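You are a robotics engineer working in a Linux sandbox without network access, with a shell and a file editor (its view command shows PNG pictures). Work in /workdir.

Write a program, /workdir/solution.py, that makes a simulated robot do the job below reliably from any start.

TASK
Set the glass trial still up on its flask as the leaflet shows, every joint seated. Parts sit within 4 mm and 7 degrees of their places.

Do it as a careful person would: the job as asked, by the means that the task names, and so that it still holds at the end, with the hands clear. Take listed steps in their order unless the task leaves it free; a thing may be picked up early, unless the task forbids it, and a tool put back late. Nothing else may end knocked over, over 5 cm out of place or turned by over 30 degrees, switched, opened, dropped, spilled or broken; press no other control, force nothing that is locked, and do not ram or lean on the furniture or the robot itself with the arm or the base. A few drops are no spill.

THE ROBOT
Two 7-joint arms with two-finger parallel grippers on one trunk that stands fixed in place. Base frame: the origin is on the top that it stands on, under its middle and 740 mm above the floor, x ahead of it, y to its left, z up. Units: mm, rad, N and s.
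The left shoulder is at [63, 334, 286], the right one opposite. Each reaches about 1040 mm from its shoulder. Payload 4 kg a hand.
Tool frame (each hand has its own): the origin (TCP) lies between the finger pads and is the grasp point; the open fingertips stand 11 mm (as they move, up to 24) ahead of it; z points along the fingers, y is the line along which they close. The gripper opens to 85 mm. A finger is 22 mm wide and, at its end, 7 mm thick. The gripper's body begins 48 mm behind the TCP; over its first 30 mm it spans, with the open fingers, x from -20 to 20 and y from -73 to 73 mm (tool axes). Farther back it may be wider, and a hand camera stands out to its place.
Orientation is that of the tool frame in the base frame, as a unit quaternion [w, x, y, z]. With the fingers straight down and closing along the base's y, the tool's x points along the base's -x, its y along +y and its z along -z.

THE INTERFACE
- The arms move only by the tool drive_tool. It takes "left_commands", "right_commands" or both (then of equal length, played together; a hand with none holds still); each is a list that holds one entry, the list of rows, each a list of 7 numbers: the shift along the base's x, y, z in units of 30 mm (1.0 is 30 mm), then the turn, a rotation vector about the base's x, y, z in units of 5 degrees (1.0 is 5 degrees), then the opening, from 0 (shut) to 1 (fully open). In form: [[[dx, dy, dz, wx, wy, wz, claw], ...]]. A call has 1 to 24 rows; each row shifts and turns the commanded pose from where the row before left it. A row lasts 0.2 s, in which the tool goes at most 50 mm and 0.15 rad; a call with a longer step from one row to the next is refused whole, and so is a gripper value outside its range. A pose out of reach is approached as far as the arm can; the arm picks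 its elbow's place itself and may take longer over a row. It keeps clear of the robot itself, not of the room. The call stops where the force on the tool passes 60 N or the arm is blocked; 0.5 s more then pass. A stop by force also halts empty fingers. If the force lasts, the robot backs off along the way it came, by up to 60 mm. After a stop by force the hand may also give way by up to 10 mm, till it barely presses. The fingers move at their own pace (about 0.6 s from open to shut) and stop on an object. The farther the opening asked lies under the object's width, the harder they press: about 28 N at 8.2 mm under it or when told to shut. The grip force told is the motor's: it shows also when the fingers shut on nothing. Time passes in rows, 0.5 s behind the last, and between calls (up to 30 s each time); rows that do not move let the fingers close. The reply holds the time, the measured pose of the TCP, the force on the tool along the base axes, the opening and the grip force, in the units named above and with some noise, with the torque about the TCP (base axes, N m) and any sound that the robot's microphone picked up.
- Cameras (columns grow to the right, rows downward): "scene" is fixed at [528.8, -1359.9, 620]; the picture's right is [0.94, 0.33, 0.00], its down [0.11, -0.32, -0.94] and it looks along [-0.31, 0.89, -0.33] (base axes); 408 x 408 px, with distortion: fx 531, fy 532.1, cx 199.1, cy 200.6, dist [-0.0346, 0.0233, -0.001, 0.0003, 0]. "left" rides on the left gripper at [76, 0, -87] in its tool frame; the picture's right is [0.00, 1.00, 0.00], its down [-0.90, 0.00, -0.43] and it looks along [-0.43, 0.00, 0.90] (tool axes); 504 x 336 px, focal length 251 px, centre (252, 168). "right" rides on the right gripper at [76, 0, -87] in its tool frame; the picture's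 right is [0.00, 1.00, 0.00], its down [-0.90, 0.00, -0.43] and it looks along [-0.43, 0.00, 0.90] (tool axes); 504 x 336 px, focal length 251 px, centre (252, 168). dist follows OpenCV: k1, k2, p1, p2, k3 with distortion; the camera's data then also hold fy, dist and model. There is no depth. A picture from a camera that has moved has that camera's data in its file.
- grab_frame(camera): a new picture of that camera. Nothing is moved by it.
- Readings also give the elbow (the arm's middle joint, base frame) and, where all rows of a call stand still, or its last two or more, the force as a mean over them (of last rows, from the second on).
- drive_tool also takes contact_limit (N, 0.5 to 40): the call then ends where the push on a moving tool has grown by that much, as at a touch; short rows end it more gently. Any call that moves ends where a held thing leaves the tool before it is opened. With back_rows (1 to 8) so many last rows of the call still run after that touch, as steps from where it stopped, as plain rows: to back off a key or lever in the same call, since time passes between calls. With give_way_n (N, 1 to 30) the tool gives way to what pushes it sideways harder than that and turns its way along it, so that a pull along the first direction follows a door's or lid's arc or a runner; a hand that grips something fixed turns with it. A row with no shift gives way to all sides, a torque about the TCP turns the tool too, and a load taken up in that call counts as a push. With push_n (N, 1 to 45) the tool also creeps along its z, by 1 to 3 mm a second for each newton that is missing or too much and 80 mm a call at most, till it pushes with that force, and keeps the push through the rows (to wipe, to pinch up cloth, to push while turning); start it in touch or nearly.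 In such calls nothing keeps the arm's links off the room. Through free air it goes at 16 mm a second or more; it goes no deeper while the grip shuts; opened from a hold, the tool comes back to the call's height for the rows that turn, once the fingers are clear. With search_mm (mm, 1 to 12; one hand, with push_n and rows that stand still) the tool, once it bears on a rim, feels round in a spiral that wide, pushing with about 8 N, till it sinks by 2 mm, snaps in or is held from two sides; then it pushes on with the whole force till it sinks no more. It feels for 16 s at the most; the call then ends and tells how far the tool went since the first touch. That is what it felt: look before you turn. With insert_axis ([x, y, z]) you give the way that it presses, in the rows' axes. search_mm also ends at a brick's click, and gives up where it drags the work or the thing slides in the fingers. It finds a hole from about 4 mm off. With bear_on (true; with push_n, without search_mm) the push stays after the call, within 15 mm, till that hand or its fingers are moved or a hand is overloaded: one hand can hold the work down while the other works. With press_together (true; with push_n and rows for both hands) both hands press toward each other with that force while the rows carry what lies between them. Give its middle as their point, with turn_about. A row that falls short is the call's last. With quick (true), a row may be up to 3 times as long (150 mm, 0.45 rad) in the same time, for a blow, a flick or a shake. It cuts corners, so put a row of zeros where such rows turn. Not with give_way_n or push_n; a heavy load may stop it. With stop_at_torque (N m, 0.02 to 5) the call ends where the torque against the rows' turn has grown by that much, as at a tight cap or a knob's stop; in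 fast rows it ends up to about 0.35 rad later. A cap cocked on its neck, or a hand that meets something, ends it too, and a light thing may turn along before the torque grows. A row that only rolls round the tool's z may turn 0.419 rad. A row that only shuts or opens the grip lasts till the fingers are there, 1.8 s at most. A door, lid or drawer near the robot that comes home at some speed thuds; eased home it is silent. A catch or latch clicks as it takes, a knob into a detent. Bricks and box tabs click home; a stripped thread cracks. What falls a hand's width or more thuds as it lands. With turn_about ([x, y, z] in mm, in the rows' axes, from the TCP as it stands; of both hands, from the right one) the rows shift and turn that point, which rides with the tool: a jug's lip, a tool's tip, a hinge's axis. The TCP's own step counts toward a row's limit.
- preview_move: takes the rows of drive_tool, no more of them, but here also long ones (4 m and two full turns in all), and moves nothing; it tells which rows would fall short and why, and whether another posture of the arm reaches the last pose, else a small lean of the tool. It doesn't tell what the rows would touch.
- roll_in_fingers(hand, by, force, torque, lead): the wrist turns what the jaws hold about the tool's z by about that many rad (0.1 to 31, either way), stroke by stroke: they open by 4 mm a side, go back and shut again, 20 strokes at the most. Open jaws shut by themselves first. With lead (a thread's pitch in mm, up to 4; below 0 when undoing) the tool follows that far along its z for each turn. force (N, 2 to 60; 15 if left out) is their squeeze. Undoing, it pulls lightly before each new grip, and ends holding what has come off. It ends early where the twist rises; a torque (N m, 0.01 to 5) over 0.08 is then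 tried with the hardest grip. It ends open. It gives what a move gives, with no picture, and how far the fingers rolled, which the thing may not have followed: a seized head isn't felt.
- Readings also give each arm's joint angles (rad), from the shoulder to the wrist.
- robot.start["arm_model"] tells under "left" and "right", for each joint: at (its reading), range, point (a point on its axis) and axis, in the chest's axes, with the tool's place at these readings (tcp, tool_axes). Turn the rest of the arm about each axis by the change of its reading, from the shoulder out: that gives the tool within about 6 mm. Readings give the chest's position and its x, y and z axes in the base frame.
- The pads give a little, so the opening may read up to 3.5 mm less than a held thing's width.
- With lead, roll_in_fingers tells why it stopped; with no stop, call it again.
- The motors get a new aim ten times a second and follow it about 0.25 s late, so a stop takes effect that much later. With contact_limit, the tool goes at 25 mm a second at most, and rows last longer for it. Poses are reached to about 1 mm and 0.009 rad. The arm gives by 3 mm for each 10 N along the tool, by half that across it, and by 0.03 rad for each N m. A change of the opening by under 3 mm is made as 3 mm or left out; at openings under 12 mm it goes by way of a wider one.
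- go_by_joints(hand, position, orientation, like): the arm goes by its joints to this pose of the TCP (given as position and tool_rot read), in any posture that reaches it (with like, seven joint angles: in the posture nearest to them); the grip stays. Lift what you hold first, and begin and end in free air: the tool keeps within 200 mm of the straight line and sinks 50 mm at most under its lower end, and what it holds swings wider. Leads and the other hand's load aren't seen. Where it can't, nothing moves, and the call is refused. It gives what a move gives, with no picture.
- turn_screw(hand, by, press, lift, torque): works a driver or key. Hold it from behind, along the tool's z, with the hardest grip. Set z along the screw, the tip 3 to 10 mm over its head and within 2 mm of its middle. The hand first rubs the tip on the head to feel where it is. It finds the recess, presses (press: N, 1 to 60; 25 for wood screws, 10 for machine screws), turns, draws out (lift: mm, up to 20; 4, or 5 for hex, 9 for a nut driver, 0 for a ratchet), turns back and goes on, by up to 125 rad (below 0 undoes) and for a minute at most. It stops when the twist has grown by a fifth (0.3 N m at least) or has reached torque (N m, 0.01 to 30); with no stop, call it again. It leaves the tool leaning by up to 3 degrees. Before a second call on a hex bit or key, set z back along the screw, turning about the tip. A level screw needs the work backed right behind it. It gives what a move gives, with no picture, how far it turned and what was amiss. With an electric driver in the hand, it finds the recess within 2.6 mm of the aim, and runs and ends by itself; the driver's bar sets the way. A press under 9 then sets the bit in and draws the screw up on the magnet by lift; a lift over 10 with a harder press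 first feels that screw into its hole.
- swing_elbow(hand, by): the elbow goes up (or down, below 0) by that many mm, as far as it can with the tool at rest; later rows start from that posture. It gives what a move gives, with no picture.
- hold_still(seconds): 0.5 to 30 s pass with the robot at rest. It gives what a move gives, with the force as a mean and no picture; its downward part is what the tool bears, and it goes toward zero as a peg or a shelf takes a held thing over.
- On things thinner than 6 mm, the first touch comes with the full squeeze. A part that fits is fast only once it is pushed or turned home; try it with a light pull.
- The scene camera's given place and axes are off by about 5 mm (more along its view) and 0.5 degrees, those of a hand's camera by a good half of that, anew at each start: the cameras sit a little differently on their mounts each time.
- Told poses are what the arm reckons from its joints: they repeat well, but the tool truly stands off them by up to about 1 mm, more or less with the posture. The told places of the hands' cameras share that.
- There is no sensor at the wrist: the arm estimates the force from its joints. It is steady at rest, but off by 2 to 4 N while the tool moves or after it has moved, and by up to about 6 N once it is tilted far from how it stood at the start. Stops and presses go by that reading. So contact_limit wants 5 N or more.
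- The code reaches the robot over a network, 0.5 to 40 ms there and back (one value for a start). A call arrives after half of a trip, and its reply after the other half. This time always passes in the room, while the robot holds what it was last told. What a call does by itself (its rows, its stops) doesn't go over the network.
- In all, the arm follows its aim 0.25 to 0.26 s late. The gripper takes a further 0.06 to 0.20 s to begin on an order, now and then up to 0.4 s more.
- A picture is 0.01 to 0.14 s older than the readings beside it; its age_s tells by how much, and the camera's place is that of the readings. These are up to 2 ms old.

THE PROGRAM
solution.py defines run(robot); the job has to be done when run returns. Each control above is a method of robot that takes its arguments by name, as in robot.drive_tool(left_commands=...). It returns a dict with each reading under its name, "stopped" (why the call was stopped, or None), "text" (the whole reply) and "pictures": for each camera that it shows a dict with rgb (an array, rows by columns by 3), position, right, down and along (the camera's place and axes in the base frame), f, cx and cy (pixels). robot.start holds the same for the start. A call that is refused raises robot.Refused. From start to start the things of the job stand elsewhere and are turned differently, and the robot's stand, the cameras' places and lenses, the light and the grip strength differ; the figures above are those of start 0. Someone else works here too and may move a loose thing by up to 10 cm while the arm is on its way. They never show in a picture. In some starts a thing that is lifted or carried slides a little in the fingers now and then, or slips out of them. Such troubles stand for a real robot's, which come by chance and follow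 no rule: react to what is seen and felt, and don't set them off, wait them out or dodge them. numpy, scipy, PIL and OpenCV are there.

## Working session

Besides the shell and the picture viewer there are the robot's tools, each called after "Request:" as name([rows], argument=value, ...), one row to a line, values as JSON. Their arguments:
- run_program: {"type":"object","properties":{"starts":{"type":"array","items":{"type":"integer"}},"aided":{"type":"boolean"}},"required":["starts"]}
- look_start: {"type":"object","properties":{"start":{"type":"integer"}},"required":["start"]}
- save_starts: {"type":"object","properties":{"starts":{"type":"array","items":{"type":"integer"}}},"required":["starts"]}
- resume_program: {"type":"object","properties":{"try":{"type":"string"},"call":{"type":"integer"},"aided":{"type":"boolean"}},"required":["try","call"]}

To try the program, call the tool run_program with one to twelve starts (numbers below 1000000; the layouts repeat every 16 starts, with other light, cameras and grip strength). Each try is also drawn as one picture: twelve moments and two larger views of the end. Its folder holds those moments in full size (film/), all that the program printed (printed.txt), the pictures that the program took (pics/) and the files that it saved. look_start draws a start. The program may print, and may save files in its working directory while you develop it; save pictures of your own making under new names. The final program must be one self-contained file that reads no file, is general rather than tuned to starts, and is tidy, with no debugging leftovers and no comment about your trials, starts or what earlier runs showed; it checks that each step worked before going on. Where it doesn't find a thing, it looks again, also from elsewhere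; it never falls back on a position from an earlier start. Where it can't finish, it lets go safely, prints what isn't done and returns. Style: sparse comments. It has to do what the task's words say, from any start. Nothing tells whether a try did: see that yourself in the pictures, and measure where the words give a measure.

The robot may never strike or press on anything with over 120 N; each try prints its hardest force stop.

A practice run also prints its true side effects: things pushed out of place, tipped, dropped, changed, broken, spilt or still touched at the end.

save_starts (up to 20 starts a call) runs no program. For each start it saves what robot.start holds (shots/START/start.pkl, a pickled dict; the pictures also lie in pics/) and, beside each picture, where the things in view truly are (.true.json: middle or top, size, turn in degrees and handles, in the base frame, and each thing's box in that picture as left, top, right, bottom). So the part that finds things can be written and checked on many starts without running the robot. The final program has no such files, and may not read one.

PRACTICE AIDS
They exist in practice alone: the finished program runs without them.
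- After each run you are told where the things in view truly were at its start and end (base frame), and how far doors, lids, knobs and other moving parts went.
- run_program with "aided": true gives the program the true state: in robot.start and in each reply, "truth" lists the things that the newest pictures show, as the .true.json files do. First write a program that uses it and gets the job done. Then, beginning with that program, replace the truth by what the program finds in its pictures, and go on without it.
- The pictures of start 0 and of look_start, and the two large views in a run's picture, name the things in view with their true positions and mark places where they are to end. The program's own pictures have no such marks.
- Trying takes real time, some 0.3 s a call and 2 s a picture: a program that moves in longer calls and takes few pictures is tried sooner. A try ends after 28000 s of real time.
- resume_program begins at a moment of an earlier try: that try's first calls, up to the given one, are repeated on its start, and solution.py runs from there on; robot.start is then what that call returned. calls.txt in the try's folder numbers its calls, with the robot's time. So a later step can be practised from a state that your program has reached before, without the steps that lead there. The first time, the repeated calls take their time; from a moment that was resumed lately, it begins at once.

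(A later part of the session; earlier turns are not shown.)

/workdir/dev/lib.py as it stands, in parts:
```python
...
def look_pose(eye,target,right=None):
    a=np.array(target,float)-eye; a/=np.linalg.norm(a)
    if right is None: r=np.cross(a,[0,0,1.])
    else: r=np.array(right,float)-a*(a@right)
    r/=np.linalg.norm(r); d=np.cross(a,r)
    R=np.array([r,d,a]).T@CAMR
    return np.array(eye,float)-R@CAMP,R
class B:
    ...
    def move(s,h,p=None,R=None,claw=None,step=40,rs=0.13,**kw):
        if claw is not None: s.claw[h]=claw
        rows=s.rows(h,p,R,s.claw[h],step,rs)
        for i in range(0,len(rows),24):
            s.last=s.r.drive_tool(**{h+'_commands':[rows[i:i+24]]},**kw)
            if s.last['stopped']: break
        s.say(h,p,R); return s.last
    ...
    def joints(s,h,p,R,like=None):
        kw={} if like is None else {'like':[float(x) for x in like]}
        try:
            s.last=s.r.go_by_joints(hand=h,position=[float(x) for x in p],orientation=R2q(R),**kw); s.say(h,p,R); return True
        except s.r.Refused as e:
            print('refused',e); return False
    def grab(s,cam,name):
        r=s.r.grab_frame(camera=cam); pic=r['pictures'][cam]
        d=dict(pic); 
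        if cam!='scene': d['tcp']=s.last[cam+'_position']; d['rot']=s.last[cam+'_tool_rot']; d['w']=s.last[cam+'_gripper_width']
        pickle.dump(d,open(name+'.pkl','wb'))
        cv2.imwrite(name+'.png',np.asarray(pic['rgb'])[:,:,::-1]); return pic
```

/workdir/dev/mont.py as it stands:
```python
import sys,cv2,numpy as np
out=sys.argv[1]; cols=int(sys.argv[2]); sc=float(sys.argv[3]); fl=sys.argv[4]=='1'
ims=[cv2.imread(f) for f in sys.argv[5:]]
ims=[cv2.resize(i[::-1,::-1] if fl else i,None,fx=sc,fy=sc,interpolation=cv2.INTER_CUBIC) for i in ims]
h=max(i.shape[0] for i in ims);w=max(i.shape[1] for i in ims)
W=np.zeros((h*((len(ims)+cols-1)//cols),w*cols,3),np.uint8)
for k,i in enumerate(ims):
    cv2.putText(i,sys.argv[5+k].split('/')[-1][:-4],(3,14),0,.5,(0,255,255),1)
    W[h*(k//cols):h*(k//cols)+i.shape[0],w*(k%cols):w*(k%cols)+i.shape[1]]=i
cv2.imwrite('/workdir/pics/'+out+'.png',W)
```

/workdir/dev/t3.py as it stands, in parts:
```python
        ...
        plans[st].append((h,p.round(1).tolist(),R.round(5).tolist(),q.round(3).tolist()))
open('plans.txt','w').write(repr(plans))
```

View /workdir/pics/a.png

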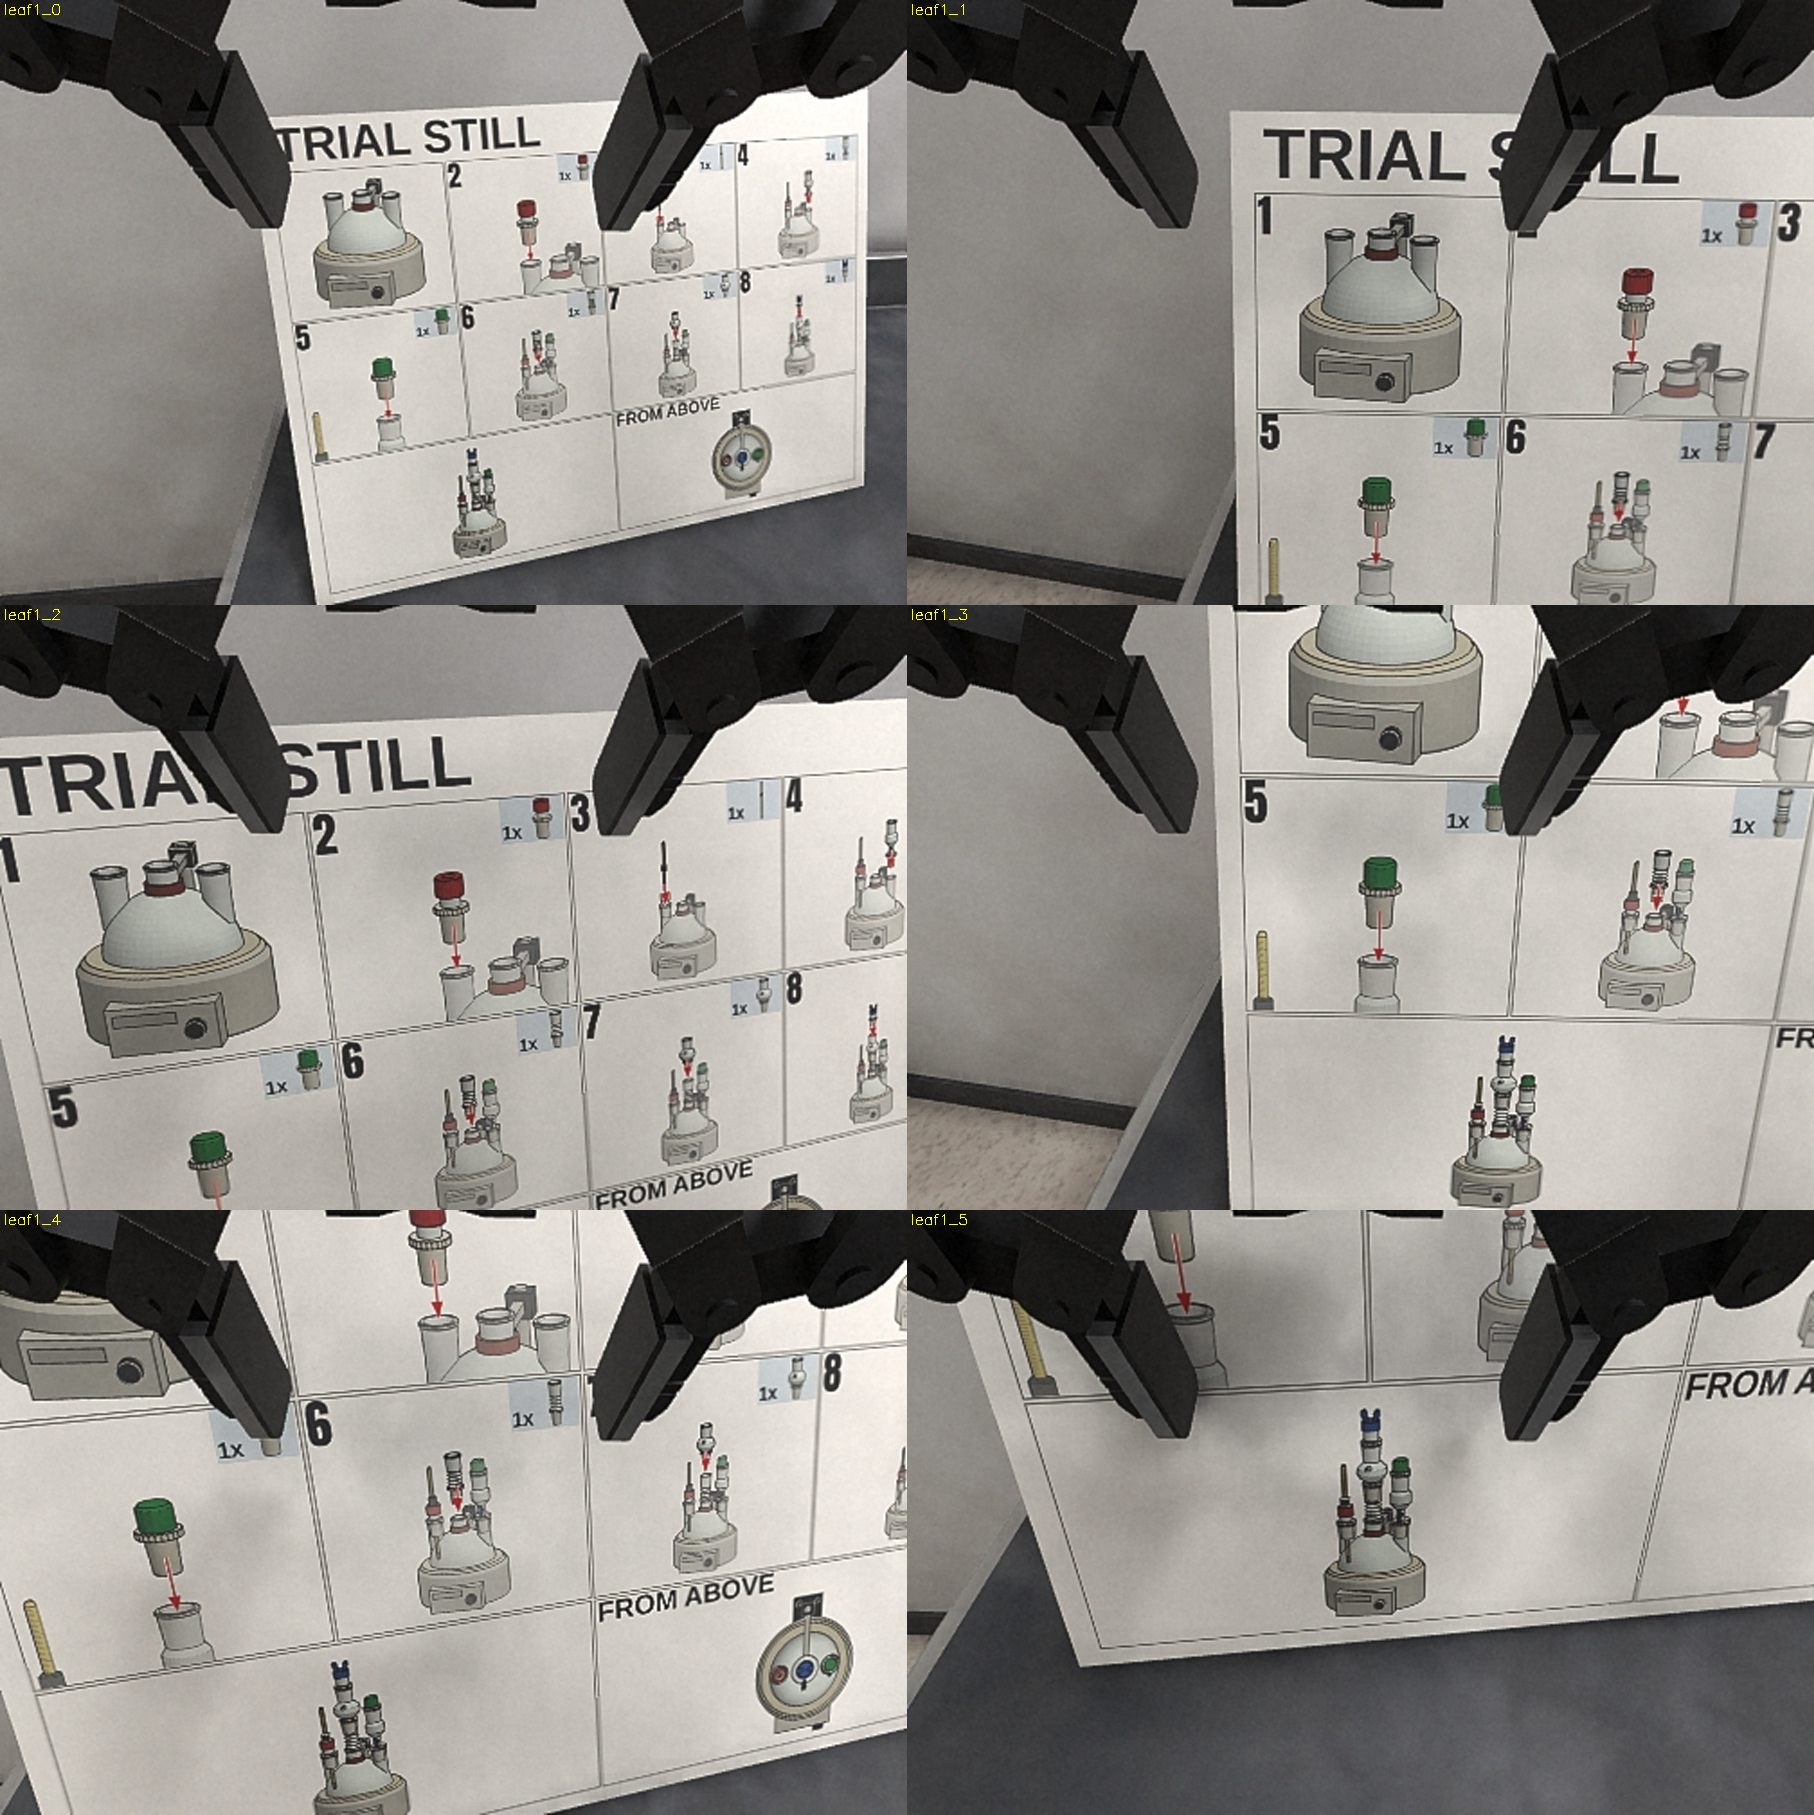

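View /workdir/pics/b.png

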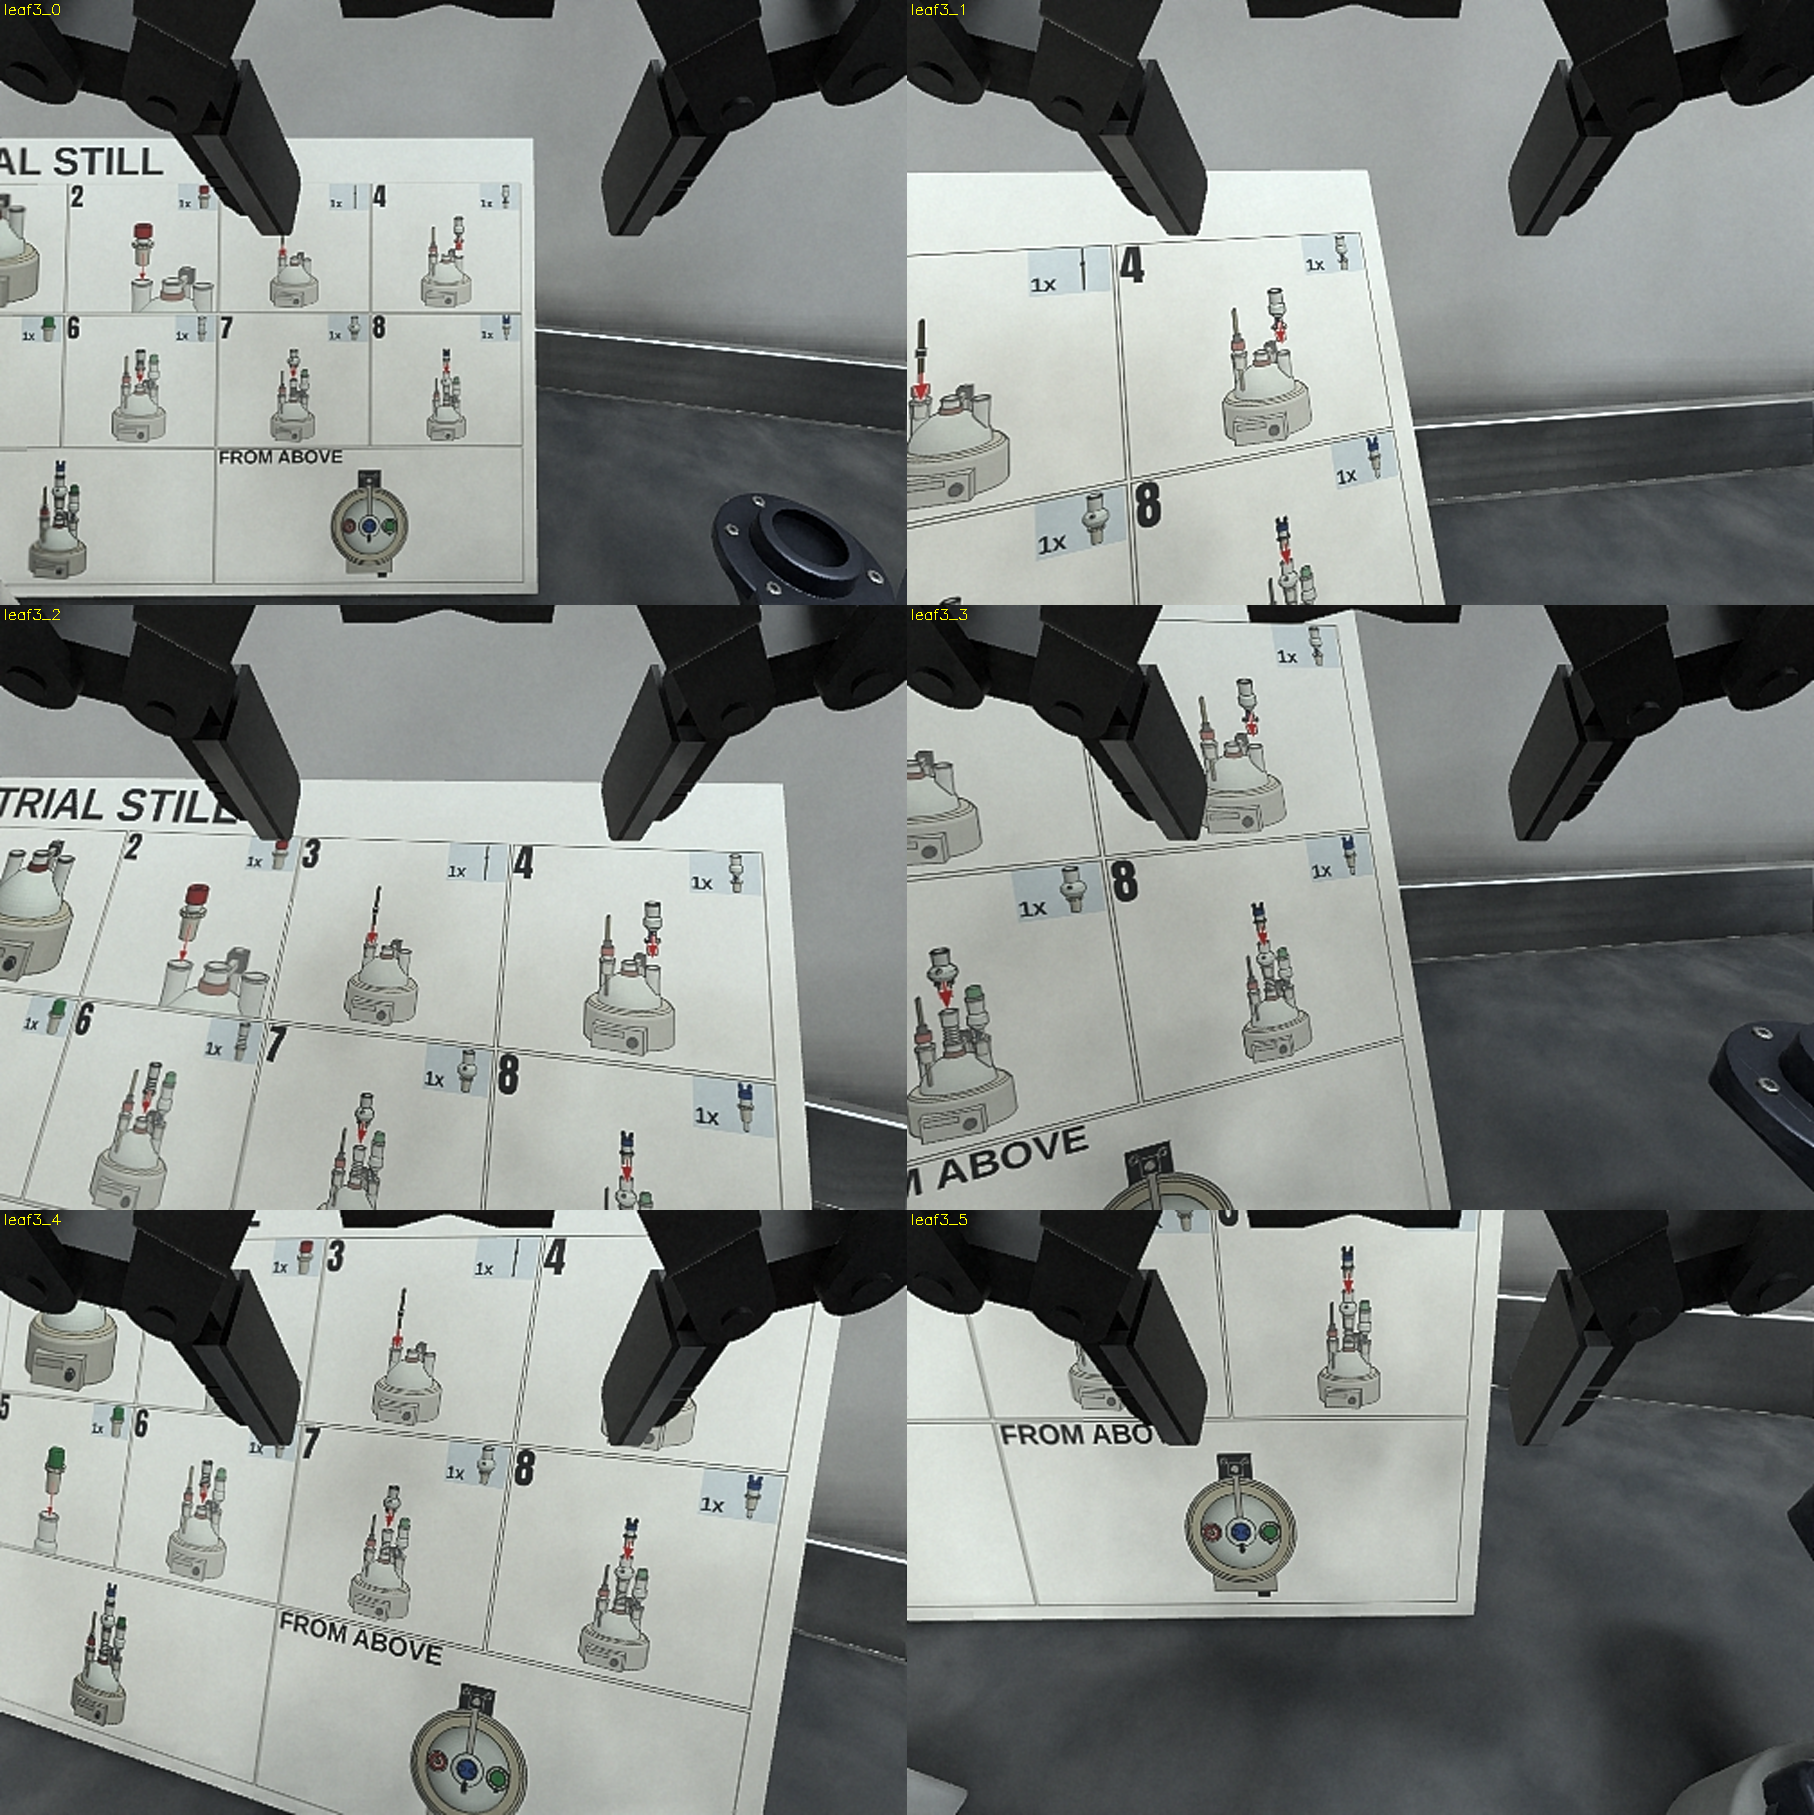

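```bash
cd /workdir/dev; cat > t4.py <<'E'
from lib import *; from kin import *
def V(eye,t): 
    eye=np.array(eye,float);t=np.array(t,float)
    return look_pose(eye,t,np.cross(eye-t,[0,0,1.]))
L=[((330,-150,420),(140,-150,50)),((260,-150,330),(114,-150,138)),((200,-150,270),(114,-150,138)),((290,-150,200),(114,-150,130)),((320,70,200),(165,70,70)),((315,5,100),(165,5,70)),((315,71,90),(165,71,60)),((315,137,100),(165,137,70)),((230,70,240),(165,70,70)),((230,20,200),(165,5,70)),((330,-50,420),(140,-50,50))]
Rr=[((330,-400,400),(165,-400,50)),((310,-400,220),(165,-400,70)),((315,-305,90),(165,-305,60)),((325,-371,100),(165,-371,70)),((315,-437,110),(165,-437,80)),((315,-502,130),(165,-502,100)),((290,-500,130),(165,-400,80)),((330,-450,400),(165,-450,50))]
plans=[]
for h,vs,q0 in(('left',L,[0.8,0.4,0,1.5,0,1.5,-0.8]),('right',Rr,[-0.3,0.1,0.3,1.9,0,1.8,0.8])):
    a=Arm(h); q=q0
    for i,(e_,t) in enumerate(vs):
        p,R=V(e_,t); q,e=a.ik(p,R,q); P=a.fk(q)[2]
        print(h,p,R[:,2],q,round(e,4),'elb',P[3],'wr',P[5])
        plans.append((h,p.round(1).tolist(),R.round(5).tolist(),q.round(3).tolist()))
open('plans.txt','w').write(repr(plans))
E
python3 t4.py
```

```text
left [ 251.41 -150.    335.34] [-0.03  0.   -1.  ] [ 1.14  0.51 -0.07  1.08  0.    1.56 -1.19] 0.0 elb [151.74 144.88 652.54] wr [ 260.93 -149.86  644.69]
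left [ 167.81 -150.    260.38] [-0.2   0.   -0.98] [ 1.15  0.52 -0.13  1.34 -0.13  1.35 -1.23] 0.0 elb [151.22 141.31 650.85] wr [ 231.28 -149.87  563.3 ]
left [ 113.11 -150.    193.87] [-0.13  0.   -0.99] [ 1.29  0.53 -0.13  1.53 -0.08  1.1  -1.37] 0.0 elb [123.62 125.9  648.41] wr [ 154.42 -149.89  500.6 ]
left [ 175.11 -150.    187.93] [-0.68  0.   -0.73] [ 0.83  0.84 -0.27  1.27 -0.44  1.47 -0.92] 0.0 elb [274.38 101.69 567.03] wr [ 385.74 -149.82  414.7 ]
left [214.71  70.   152.47] [-0.42  0.   -0.91] [ 0.61  0.44 -0.18  1.98 -0.26  1.06 -0.62] 0.0 elb [209.26 232.82 667.2 ] wr [343.45  70.22 433.92]
left [199.82   5.   108.82] [-0.8  0.  -0.6] [ 0.55  0.91 -0.24  1.64 -0.42  1.36 -0.52] 0.0 elb [344.69 161.93 546.33] wr [447.8    5.23 294.  ]
left [199.82  71.    98.82] [-0.8  0.  -0.6] [ 0.45  0.87 -0.21  1.79 -0.36  1.3  -0.4 ] 0.0 elb [352.3  194.88 556.87] wr [447.8   71.23 284.01]
left [199.82 137.   108.82] [-0.8  0.  -0.6] [ 0.34  0.81 -0.17  1.91 -0.29  1.29 -0.3 ] 0.0 elb [348.71 233.45 576.49] wr [447.79 137.23 294.03]
left [161.1   70.   147.27] [ 0.08  0.   -1.  ] [ 1.13  0.18 -0.17  2.28  0.17  0.67 -1.43] 0.0 elb [ 97.29 264.3  699.91] wr [136.87  70.09 455.82]
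left [153.44   2.33 115.31] [-0.03 -0.01 -1.  ] [ 1.13  0.38 -0.17  2.12  0.06  0.64 -1.56] 0.0 elb [131.91 190.44 676.37] wr [162.64   4.53 424.67]
left [251.41 -50.   335.34] [-0.03  0.   -1.  ] [ 0.93  0.3  -0.21  1.42  0.03  1.44 -1.14] 0.0 elb [136.79 235.64 688.78] wr [260.92 -49.85 644.69]
right [ 254.32 -400.    312.72] [ 0.  0. -1.] [-0.18 -0.25  0.13  2.05  0.03  1.34  0.3 ] 0.0 elb [ -41.32 -316.75  694.18] wr [ 253.11 -400.11  622.22]
right [ 210.24 -400.    161.75] [-0.32  0.   -0.95] [-0.18  0.15  0.11  2.32  0.09  0.98  0.23] 0.0 elb [ 121.46 -346.91  701.91] wr [ 308.79 -400.12  455.14]
right [ 199.82 -305.     98.82] [-0.8  0.  -0.6] [ 0.04  0.78 -0.03  2.06 -0.04  1.23 -0.04] 0.0 elb [ 356.69 -324.13  584.34] wr [ 447.76 -305.13  284.06]
right [ 209.93 -371.    110.21] [-0.81  0.   -0.59] [-0.08  0.77  0.03  2.02  0.08  1.29  0.06] 0.0 elb [ 352.06 -359.74  587.46] wr [ 460.08 -371.13  292.47]
right [ 199.82 -437.    118.82] [-0.8  0.  -0.6] [-0.21  0.74  0.09  2.02  0.19  1.29  0.17] 0.0 elb [ 337.92 -393.79  595.44] wr [ 447.74 -437.12  304.09]
right [ 199.82 -502.    138.82] [-0.8  0.  -0.6] [-0.32  0.72  0.15  1.94  0.28  1.35  0.28] 0.0 elb [ 322.71 -422.65  601.37] wr [ 447.73 -502.12  324.11]
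right [ 199.83 -427.87  126.66] [-0.57  0.46 -0.68] [-0.49  0.66  0.22  2.03 -0.1   1.29  0.12] 0.0001 elb [ 286.85 -457.87  616.53] wr [ 377.07 -569.79  336.97]
right [ 254.32 -450.    312.72] [ 0.  0. -1.] [-0.37 -0.19  0.15  2.01  0.03  1.32  0.51] 0.0 elb [ -15.62 -306.26  699.25] wr [ 253.07 -450.09  622.22]
```

```bash
cd /workdir/dev; cat > e2.py <<E
PLANS=$(cat plans.txt)
def run(robot):
    b=B(robot); prev=None
    for i,(h,p,R,q) in enumerate(PLANS):
        R=Rot.from_matrix(R).as_matrix()
        if h!=prev:
            if prev: b.move(prev,[350,100,340])
            b.joints(h,p,R,q)
        else:
            if i in(4,): b.move(h,[230,-50,230],R,step=25)
            b.move(h,p,R,step=25)
        prev=h
        r=b.grab(h,f'v{i:02d}')
    b.grab('scene','sc')
    print(b.r.grab_frame(camera='scene').get('truth'))
E
cat lib.py e2.py > ../solution.py
```

```text
(no output)
```

Request:
run_program(starts=[1], aided=true)

```text
start 1: the program ran to its end; ended at 48 s after 42 calls; force stops 0; side effects: none; picture: runs/004_start1/film.png
truly, at the start (base frame, mm): packed column middle [165.0, 137.0, 66.0], turned 90.0 degrees; still head middle [171.0, -371.0, 68.0], turned 90.0 degrees; cold finger middle [165.0, 5.0, 51.0], turned 90.0 degrees; thermometer adapter middle [165.0, 71.0, 52.0], turned 90.0 degrees; thermometer middle [165.0, -502.0, 81.0], turned 90.0 degrees; feed funnel middle [166.0, -437.0, 76.0], turned 90.0 degrees; stopper middle [165.0, -305.0, 49.0], turned 90.0 degrees
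truly, at the end (base frame, mm): packed column middle [165.0, 137.0, 66.0], turned 90.0 degrees; still head middle [171.0, -371.0, 68.0], turned 90.0 degrees; cold finger middle [165.0, 5.0, 51.0], turned 90.0 degrees; thermometer adapter middle [165.0, 71.0, 52.0], turned 90.0 degrees; thermometer middle [165.0, -502.0, 81.0], turned 90.0 degrees; feed funnel middle [166.0, -437.0, 76.0], turned 90.0 degrees; stopper middle [165.0, -305.0, 49.0], turned 90.0 degrees
047, 1.428, -0.019, 1.443, -1.087] None
left t 30.1 at [349.7 100.8 340. ] err [-0.3  0.8  0. ] None F [-0.9, -1.4, 0.3] w 85.1 0.1 q [0.709, 0.159, 0.077, 1.578, -0.038, 1.431, -0.628] None
right t 36.9 at [ 254.2 -399.9  313.1] err [-0.1  0.1  0.4] [ 0.11 -0.02 -0.11] F [-1.5, -0.9, 1.7] w 85.1 0.0 q [-0.19, -0.246, 0.122, 2.046, 0.028, 1.339, 0.298] None
right t 38.9 at [ 209.5 -400.   161.3] err [-0.7  0.  -0.4] [0.15 0.06 0.21] F [0.8, 1.4, 2.0] w 85.1 0.0 q [-0.183, 0.15, 0.112, 2.325, 0.091, 0.981, 0.237] None
right t 40.6 at [ 200.6 -304.4   98.2] err [ 0.8  0.6 -0.6] [-0.15  0.15  0.21] F [-0.4, 0.3, 0.1] w 85.1 0.0 q [0.063, 0.785, -0.005, 2.058, -0.049, 1.23, -0.026] None
right t 41.7 at [ 209.9 -371.4  111. ] err [ 0.  -0.4  0.8] [-0.   -0.34 -0.26] F [-0.3, 1.3, -1.6] w 85.1 0.1 q [-0.066, 0.764, 0.061, 2.021, 0.063, 1.288, 0.079] None
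right t 43.0 at [ 199.9 -437.8  118.4] err [ 0.1 -0.8 -0.4] [0.15 0.25 0.05] F [0.4, 1.7, -1.0] w 85.1 0.1 q [-0.188, 0.749, 0.12, 2.014, 0.178, 1.29, 0.187] None
right t 44.1 at [ 200.  -502.1  139.8] err [ 0.2 -0.1  1. ] [-0.15 -0.01 -0.05] F [-0.9, 1.8, -0.1] w 85.1 0.0 q [-0.298, 0.719, 0.176, 1.941, 0.274, 1.351, 0.297] None
right t 45.8 at [ 200.  -427.4  126.6] err [ 0.2  0.5 -0.1] [-0.17  0.23 -0.11] F [0.2, -0.6, -1.0] w 85.1 0.1 q [-0.469, 0.665, 0.251, 2.03, -0.11, 1.293, 0.134] None
right t 48.2 at [ 253.4 -449.6  313.3] err [-0.9  0.4  0.6] [-0.23 -0.36  0.46] F [2.7, 1.2, -0.2] w 85.1 0.1 q [-0.356, -0.199, 0.161, 2.012, 0.031, 1.318, 0.513] None
[{'name': 'packed column', 'centre': [165.0, 137.0, 66.0], 'size': [27.0, 27.0, 80.0], 'yaw': 90.0, 'tilt': 0, 'foot_top_z': [26.0, 106.0]}, {'name': 'still head', 'centre': [171.0, -371.0, 68.0], 'size': [42.0, 52.0, 84.0], 'yaw': 90.0, 'tilt': 0, 'foot_top_z': [26.0, 110.0]}, {'name': 'cold finger', 'centre': [165.0, 5.0, 51.0], 'size': [27.0, 27.0, 90.0], 'yaw': 90.0, 'tilt': 0, 'foot_top_z': [6.0, 96.0]}, {'name': 'thermometer adapter', 'centre': [165.0, 71.0, 52.0], 'size': [27.0, 27.0, 52.0], 'yaw': 90.0, 'tilt': 0, 'foot_top_z': [26.0, 78.0]}, {'name': 'thermometer', 'centre': [165.0, -502.0, 81.0], 'size': [13.0, 13.0, 156.0], 'yaw': 90.0, 'tilt': 1, 'foot_top_z': [3.0, 159.0]}, {'name': 'feed funnel', 'centre': [166.0, -437.0, 76.0], 'size': [30.0, 33.0, 100.0], 'yaw': 90.0, 'tilt': 0, 'foot_top_z': [26.0, 126.0]}, {'name': 'stopper', 'centre': [165.0, -305.0, 49.0], 'size': [27.0, 27.0, 45.0], 'yaw': 90.0, 'tilt': 0, 'foot_top_z': [26.0, 71.0]}]
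```

```bash
cd /workdir; R=runs/004_start1; python3 dev/mont.py a 2 1.8 1 $R/v0[0-4].png $R/v08.png;python3 dev/mont.py b 2 1.8 1 $R/v0[5-7].png $R/v09.png $R/v1[12].png; python3 dev/mont.py c 2 1.8 1 $R/v1[3-8].png
```

```text
(no output)
```

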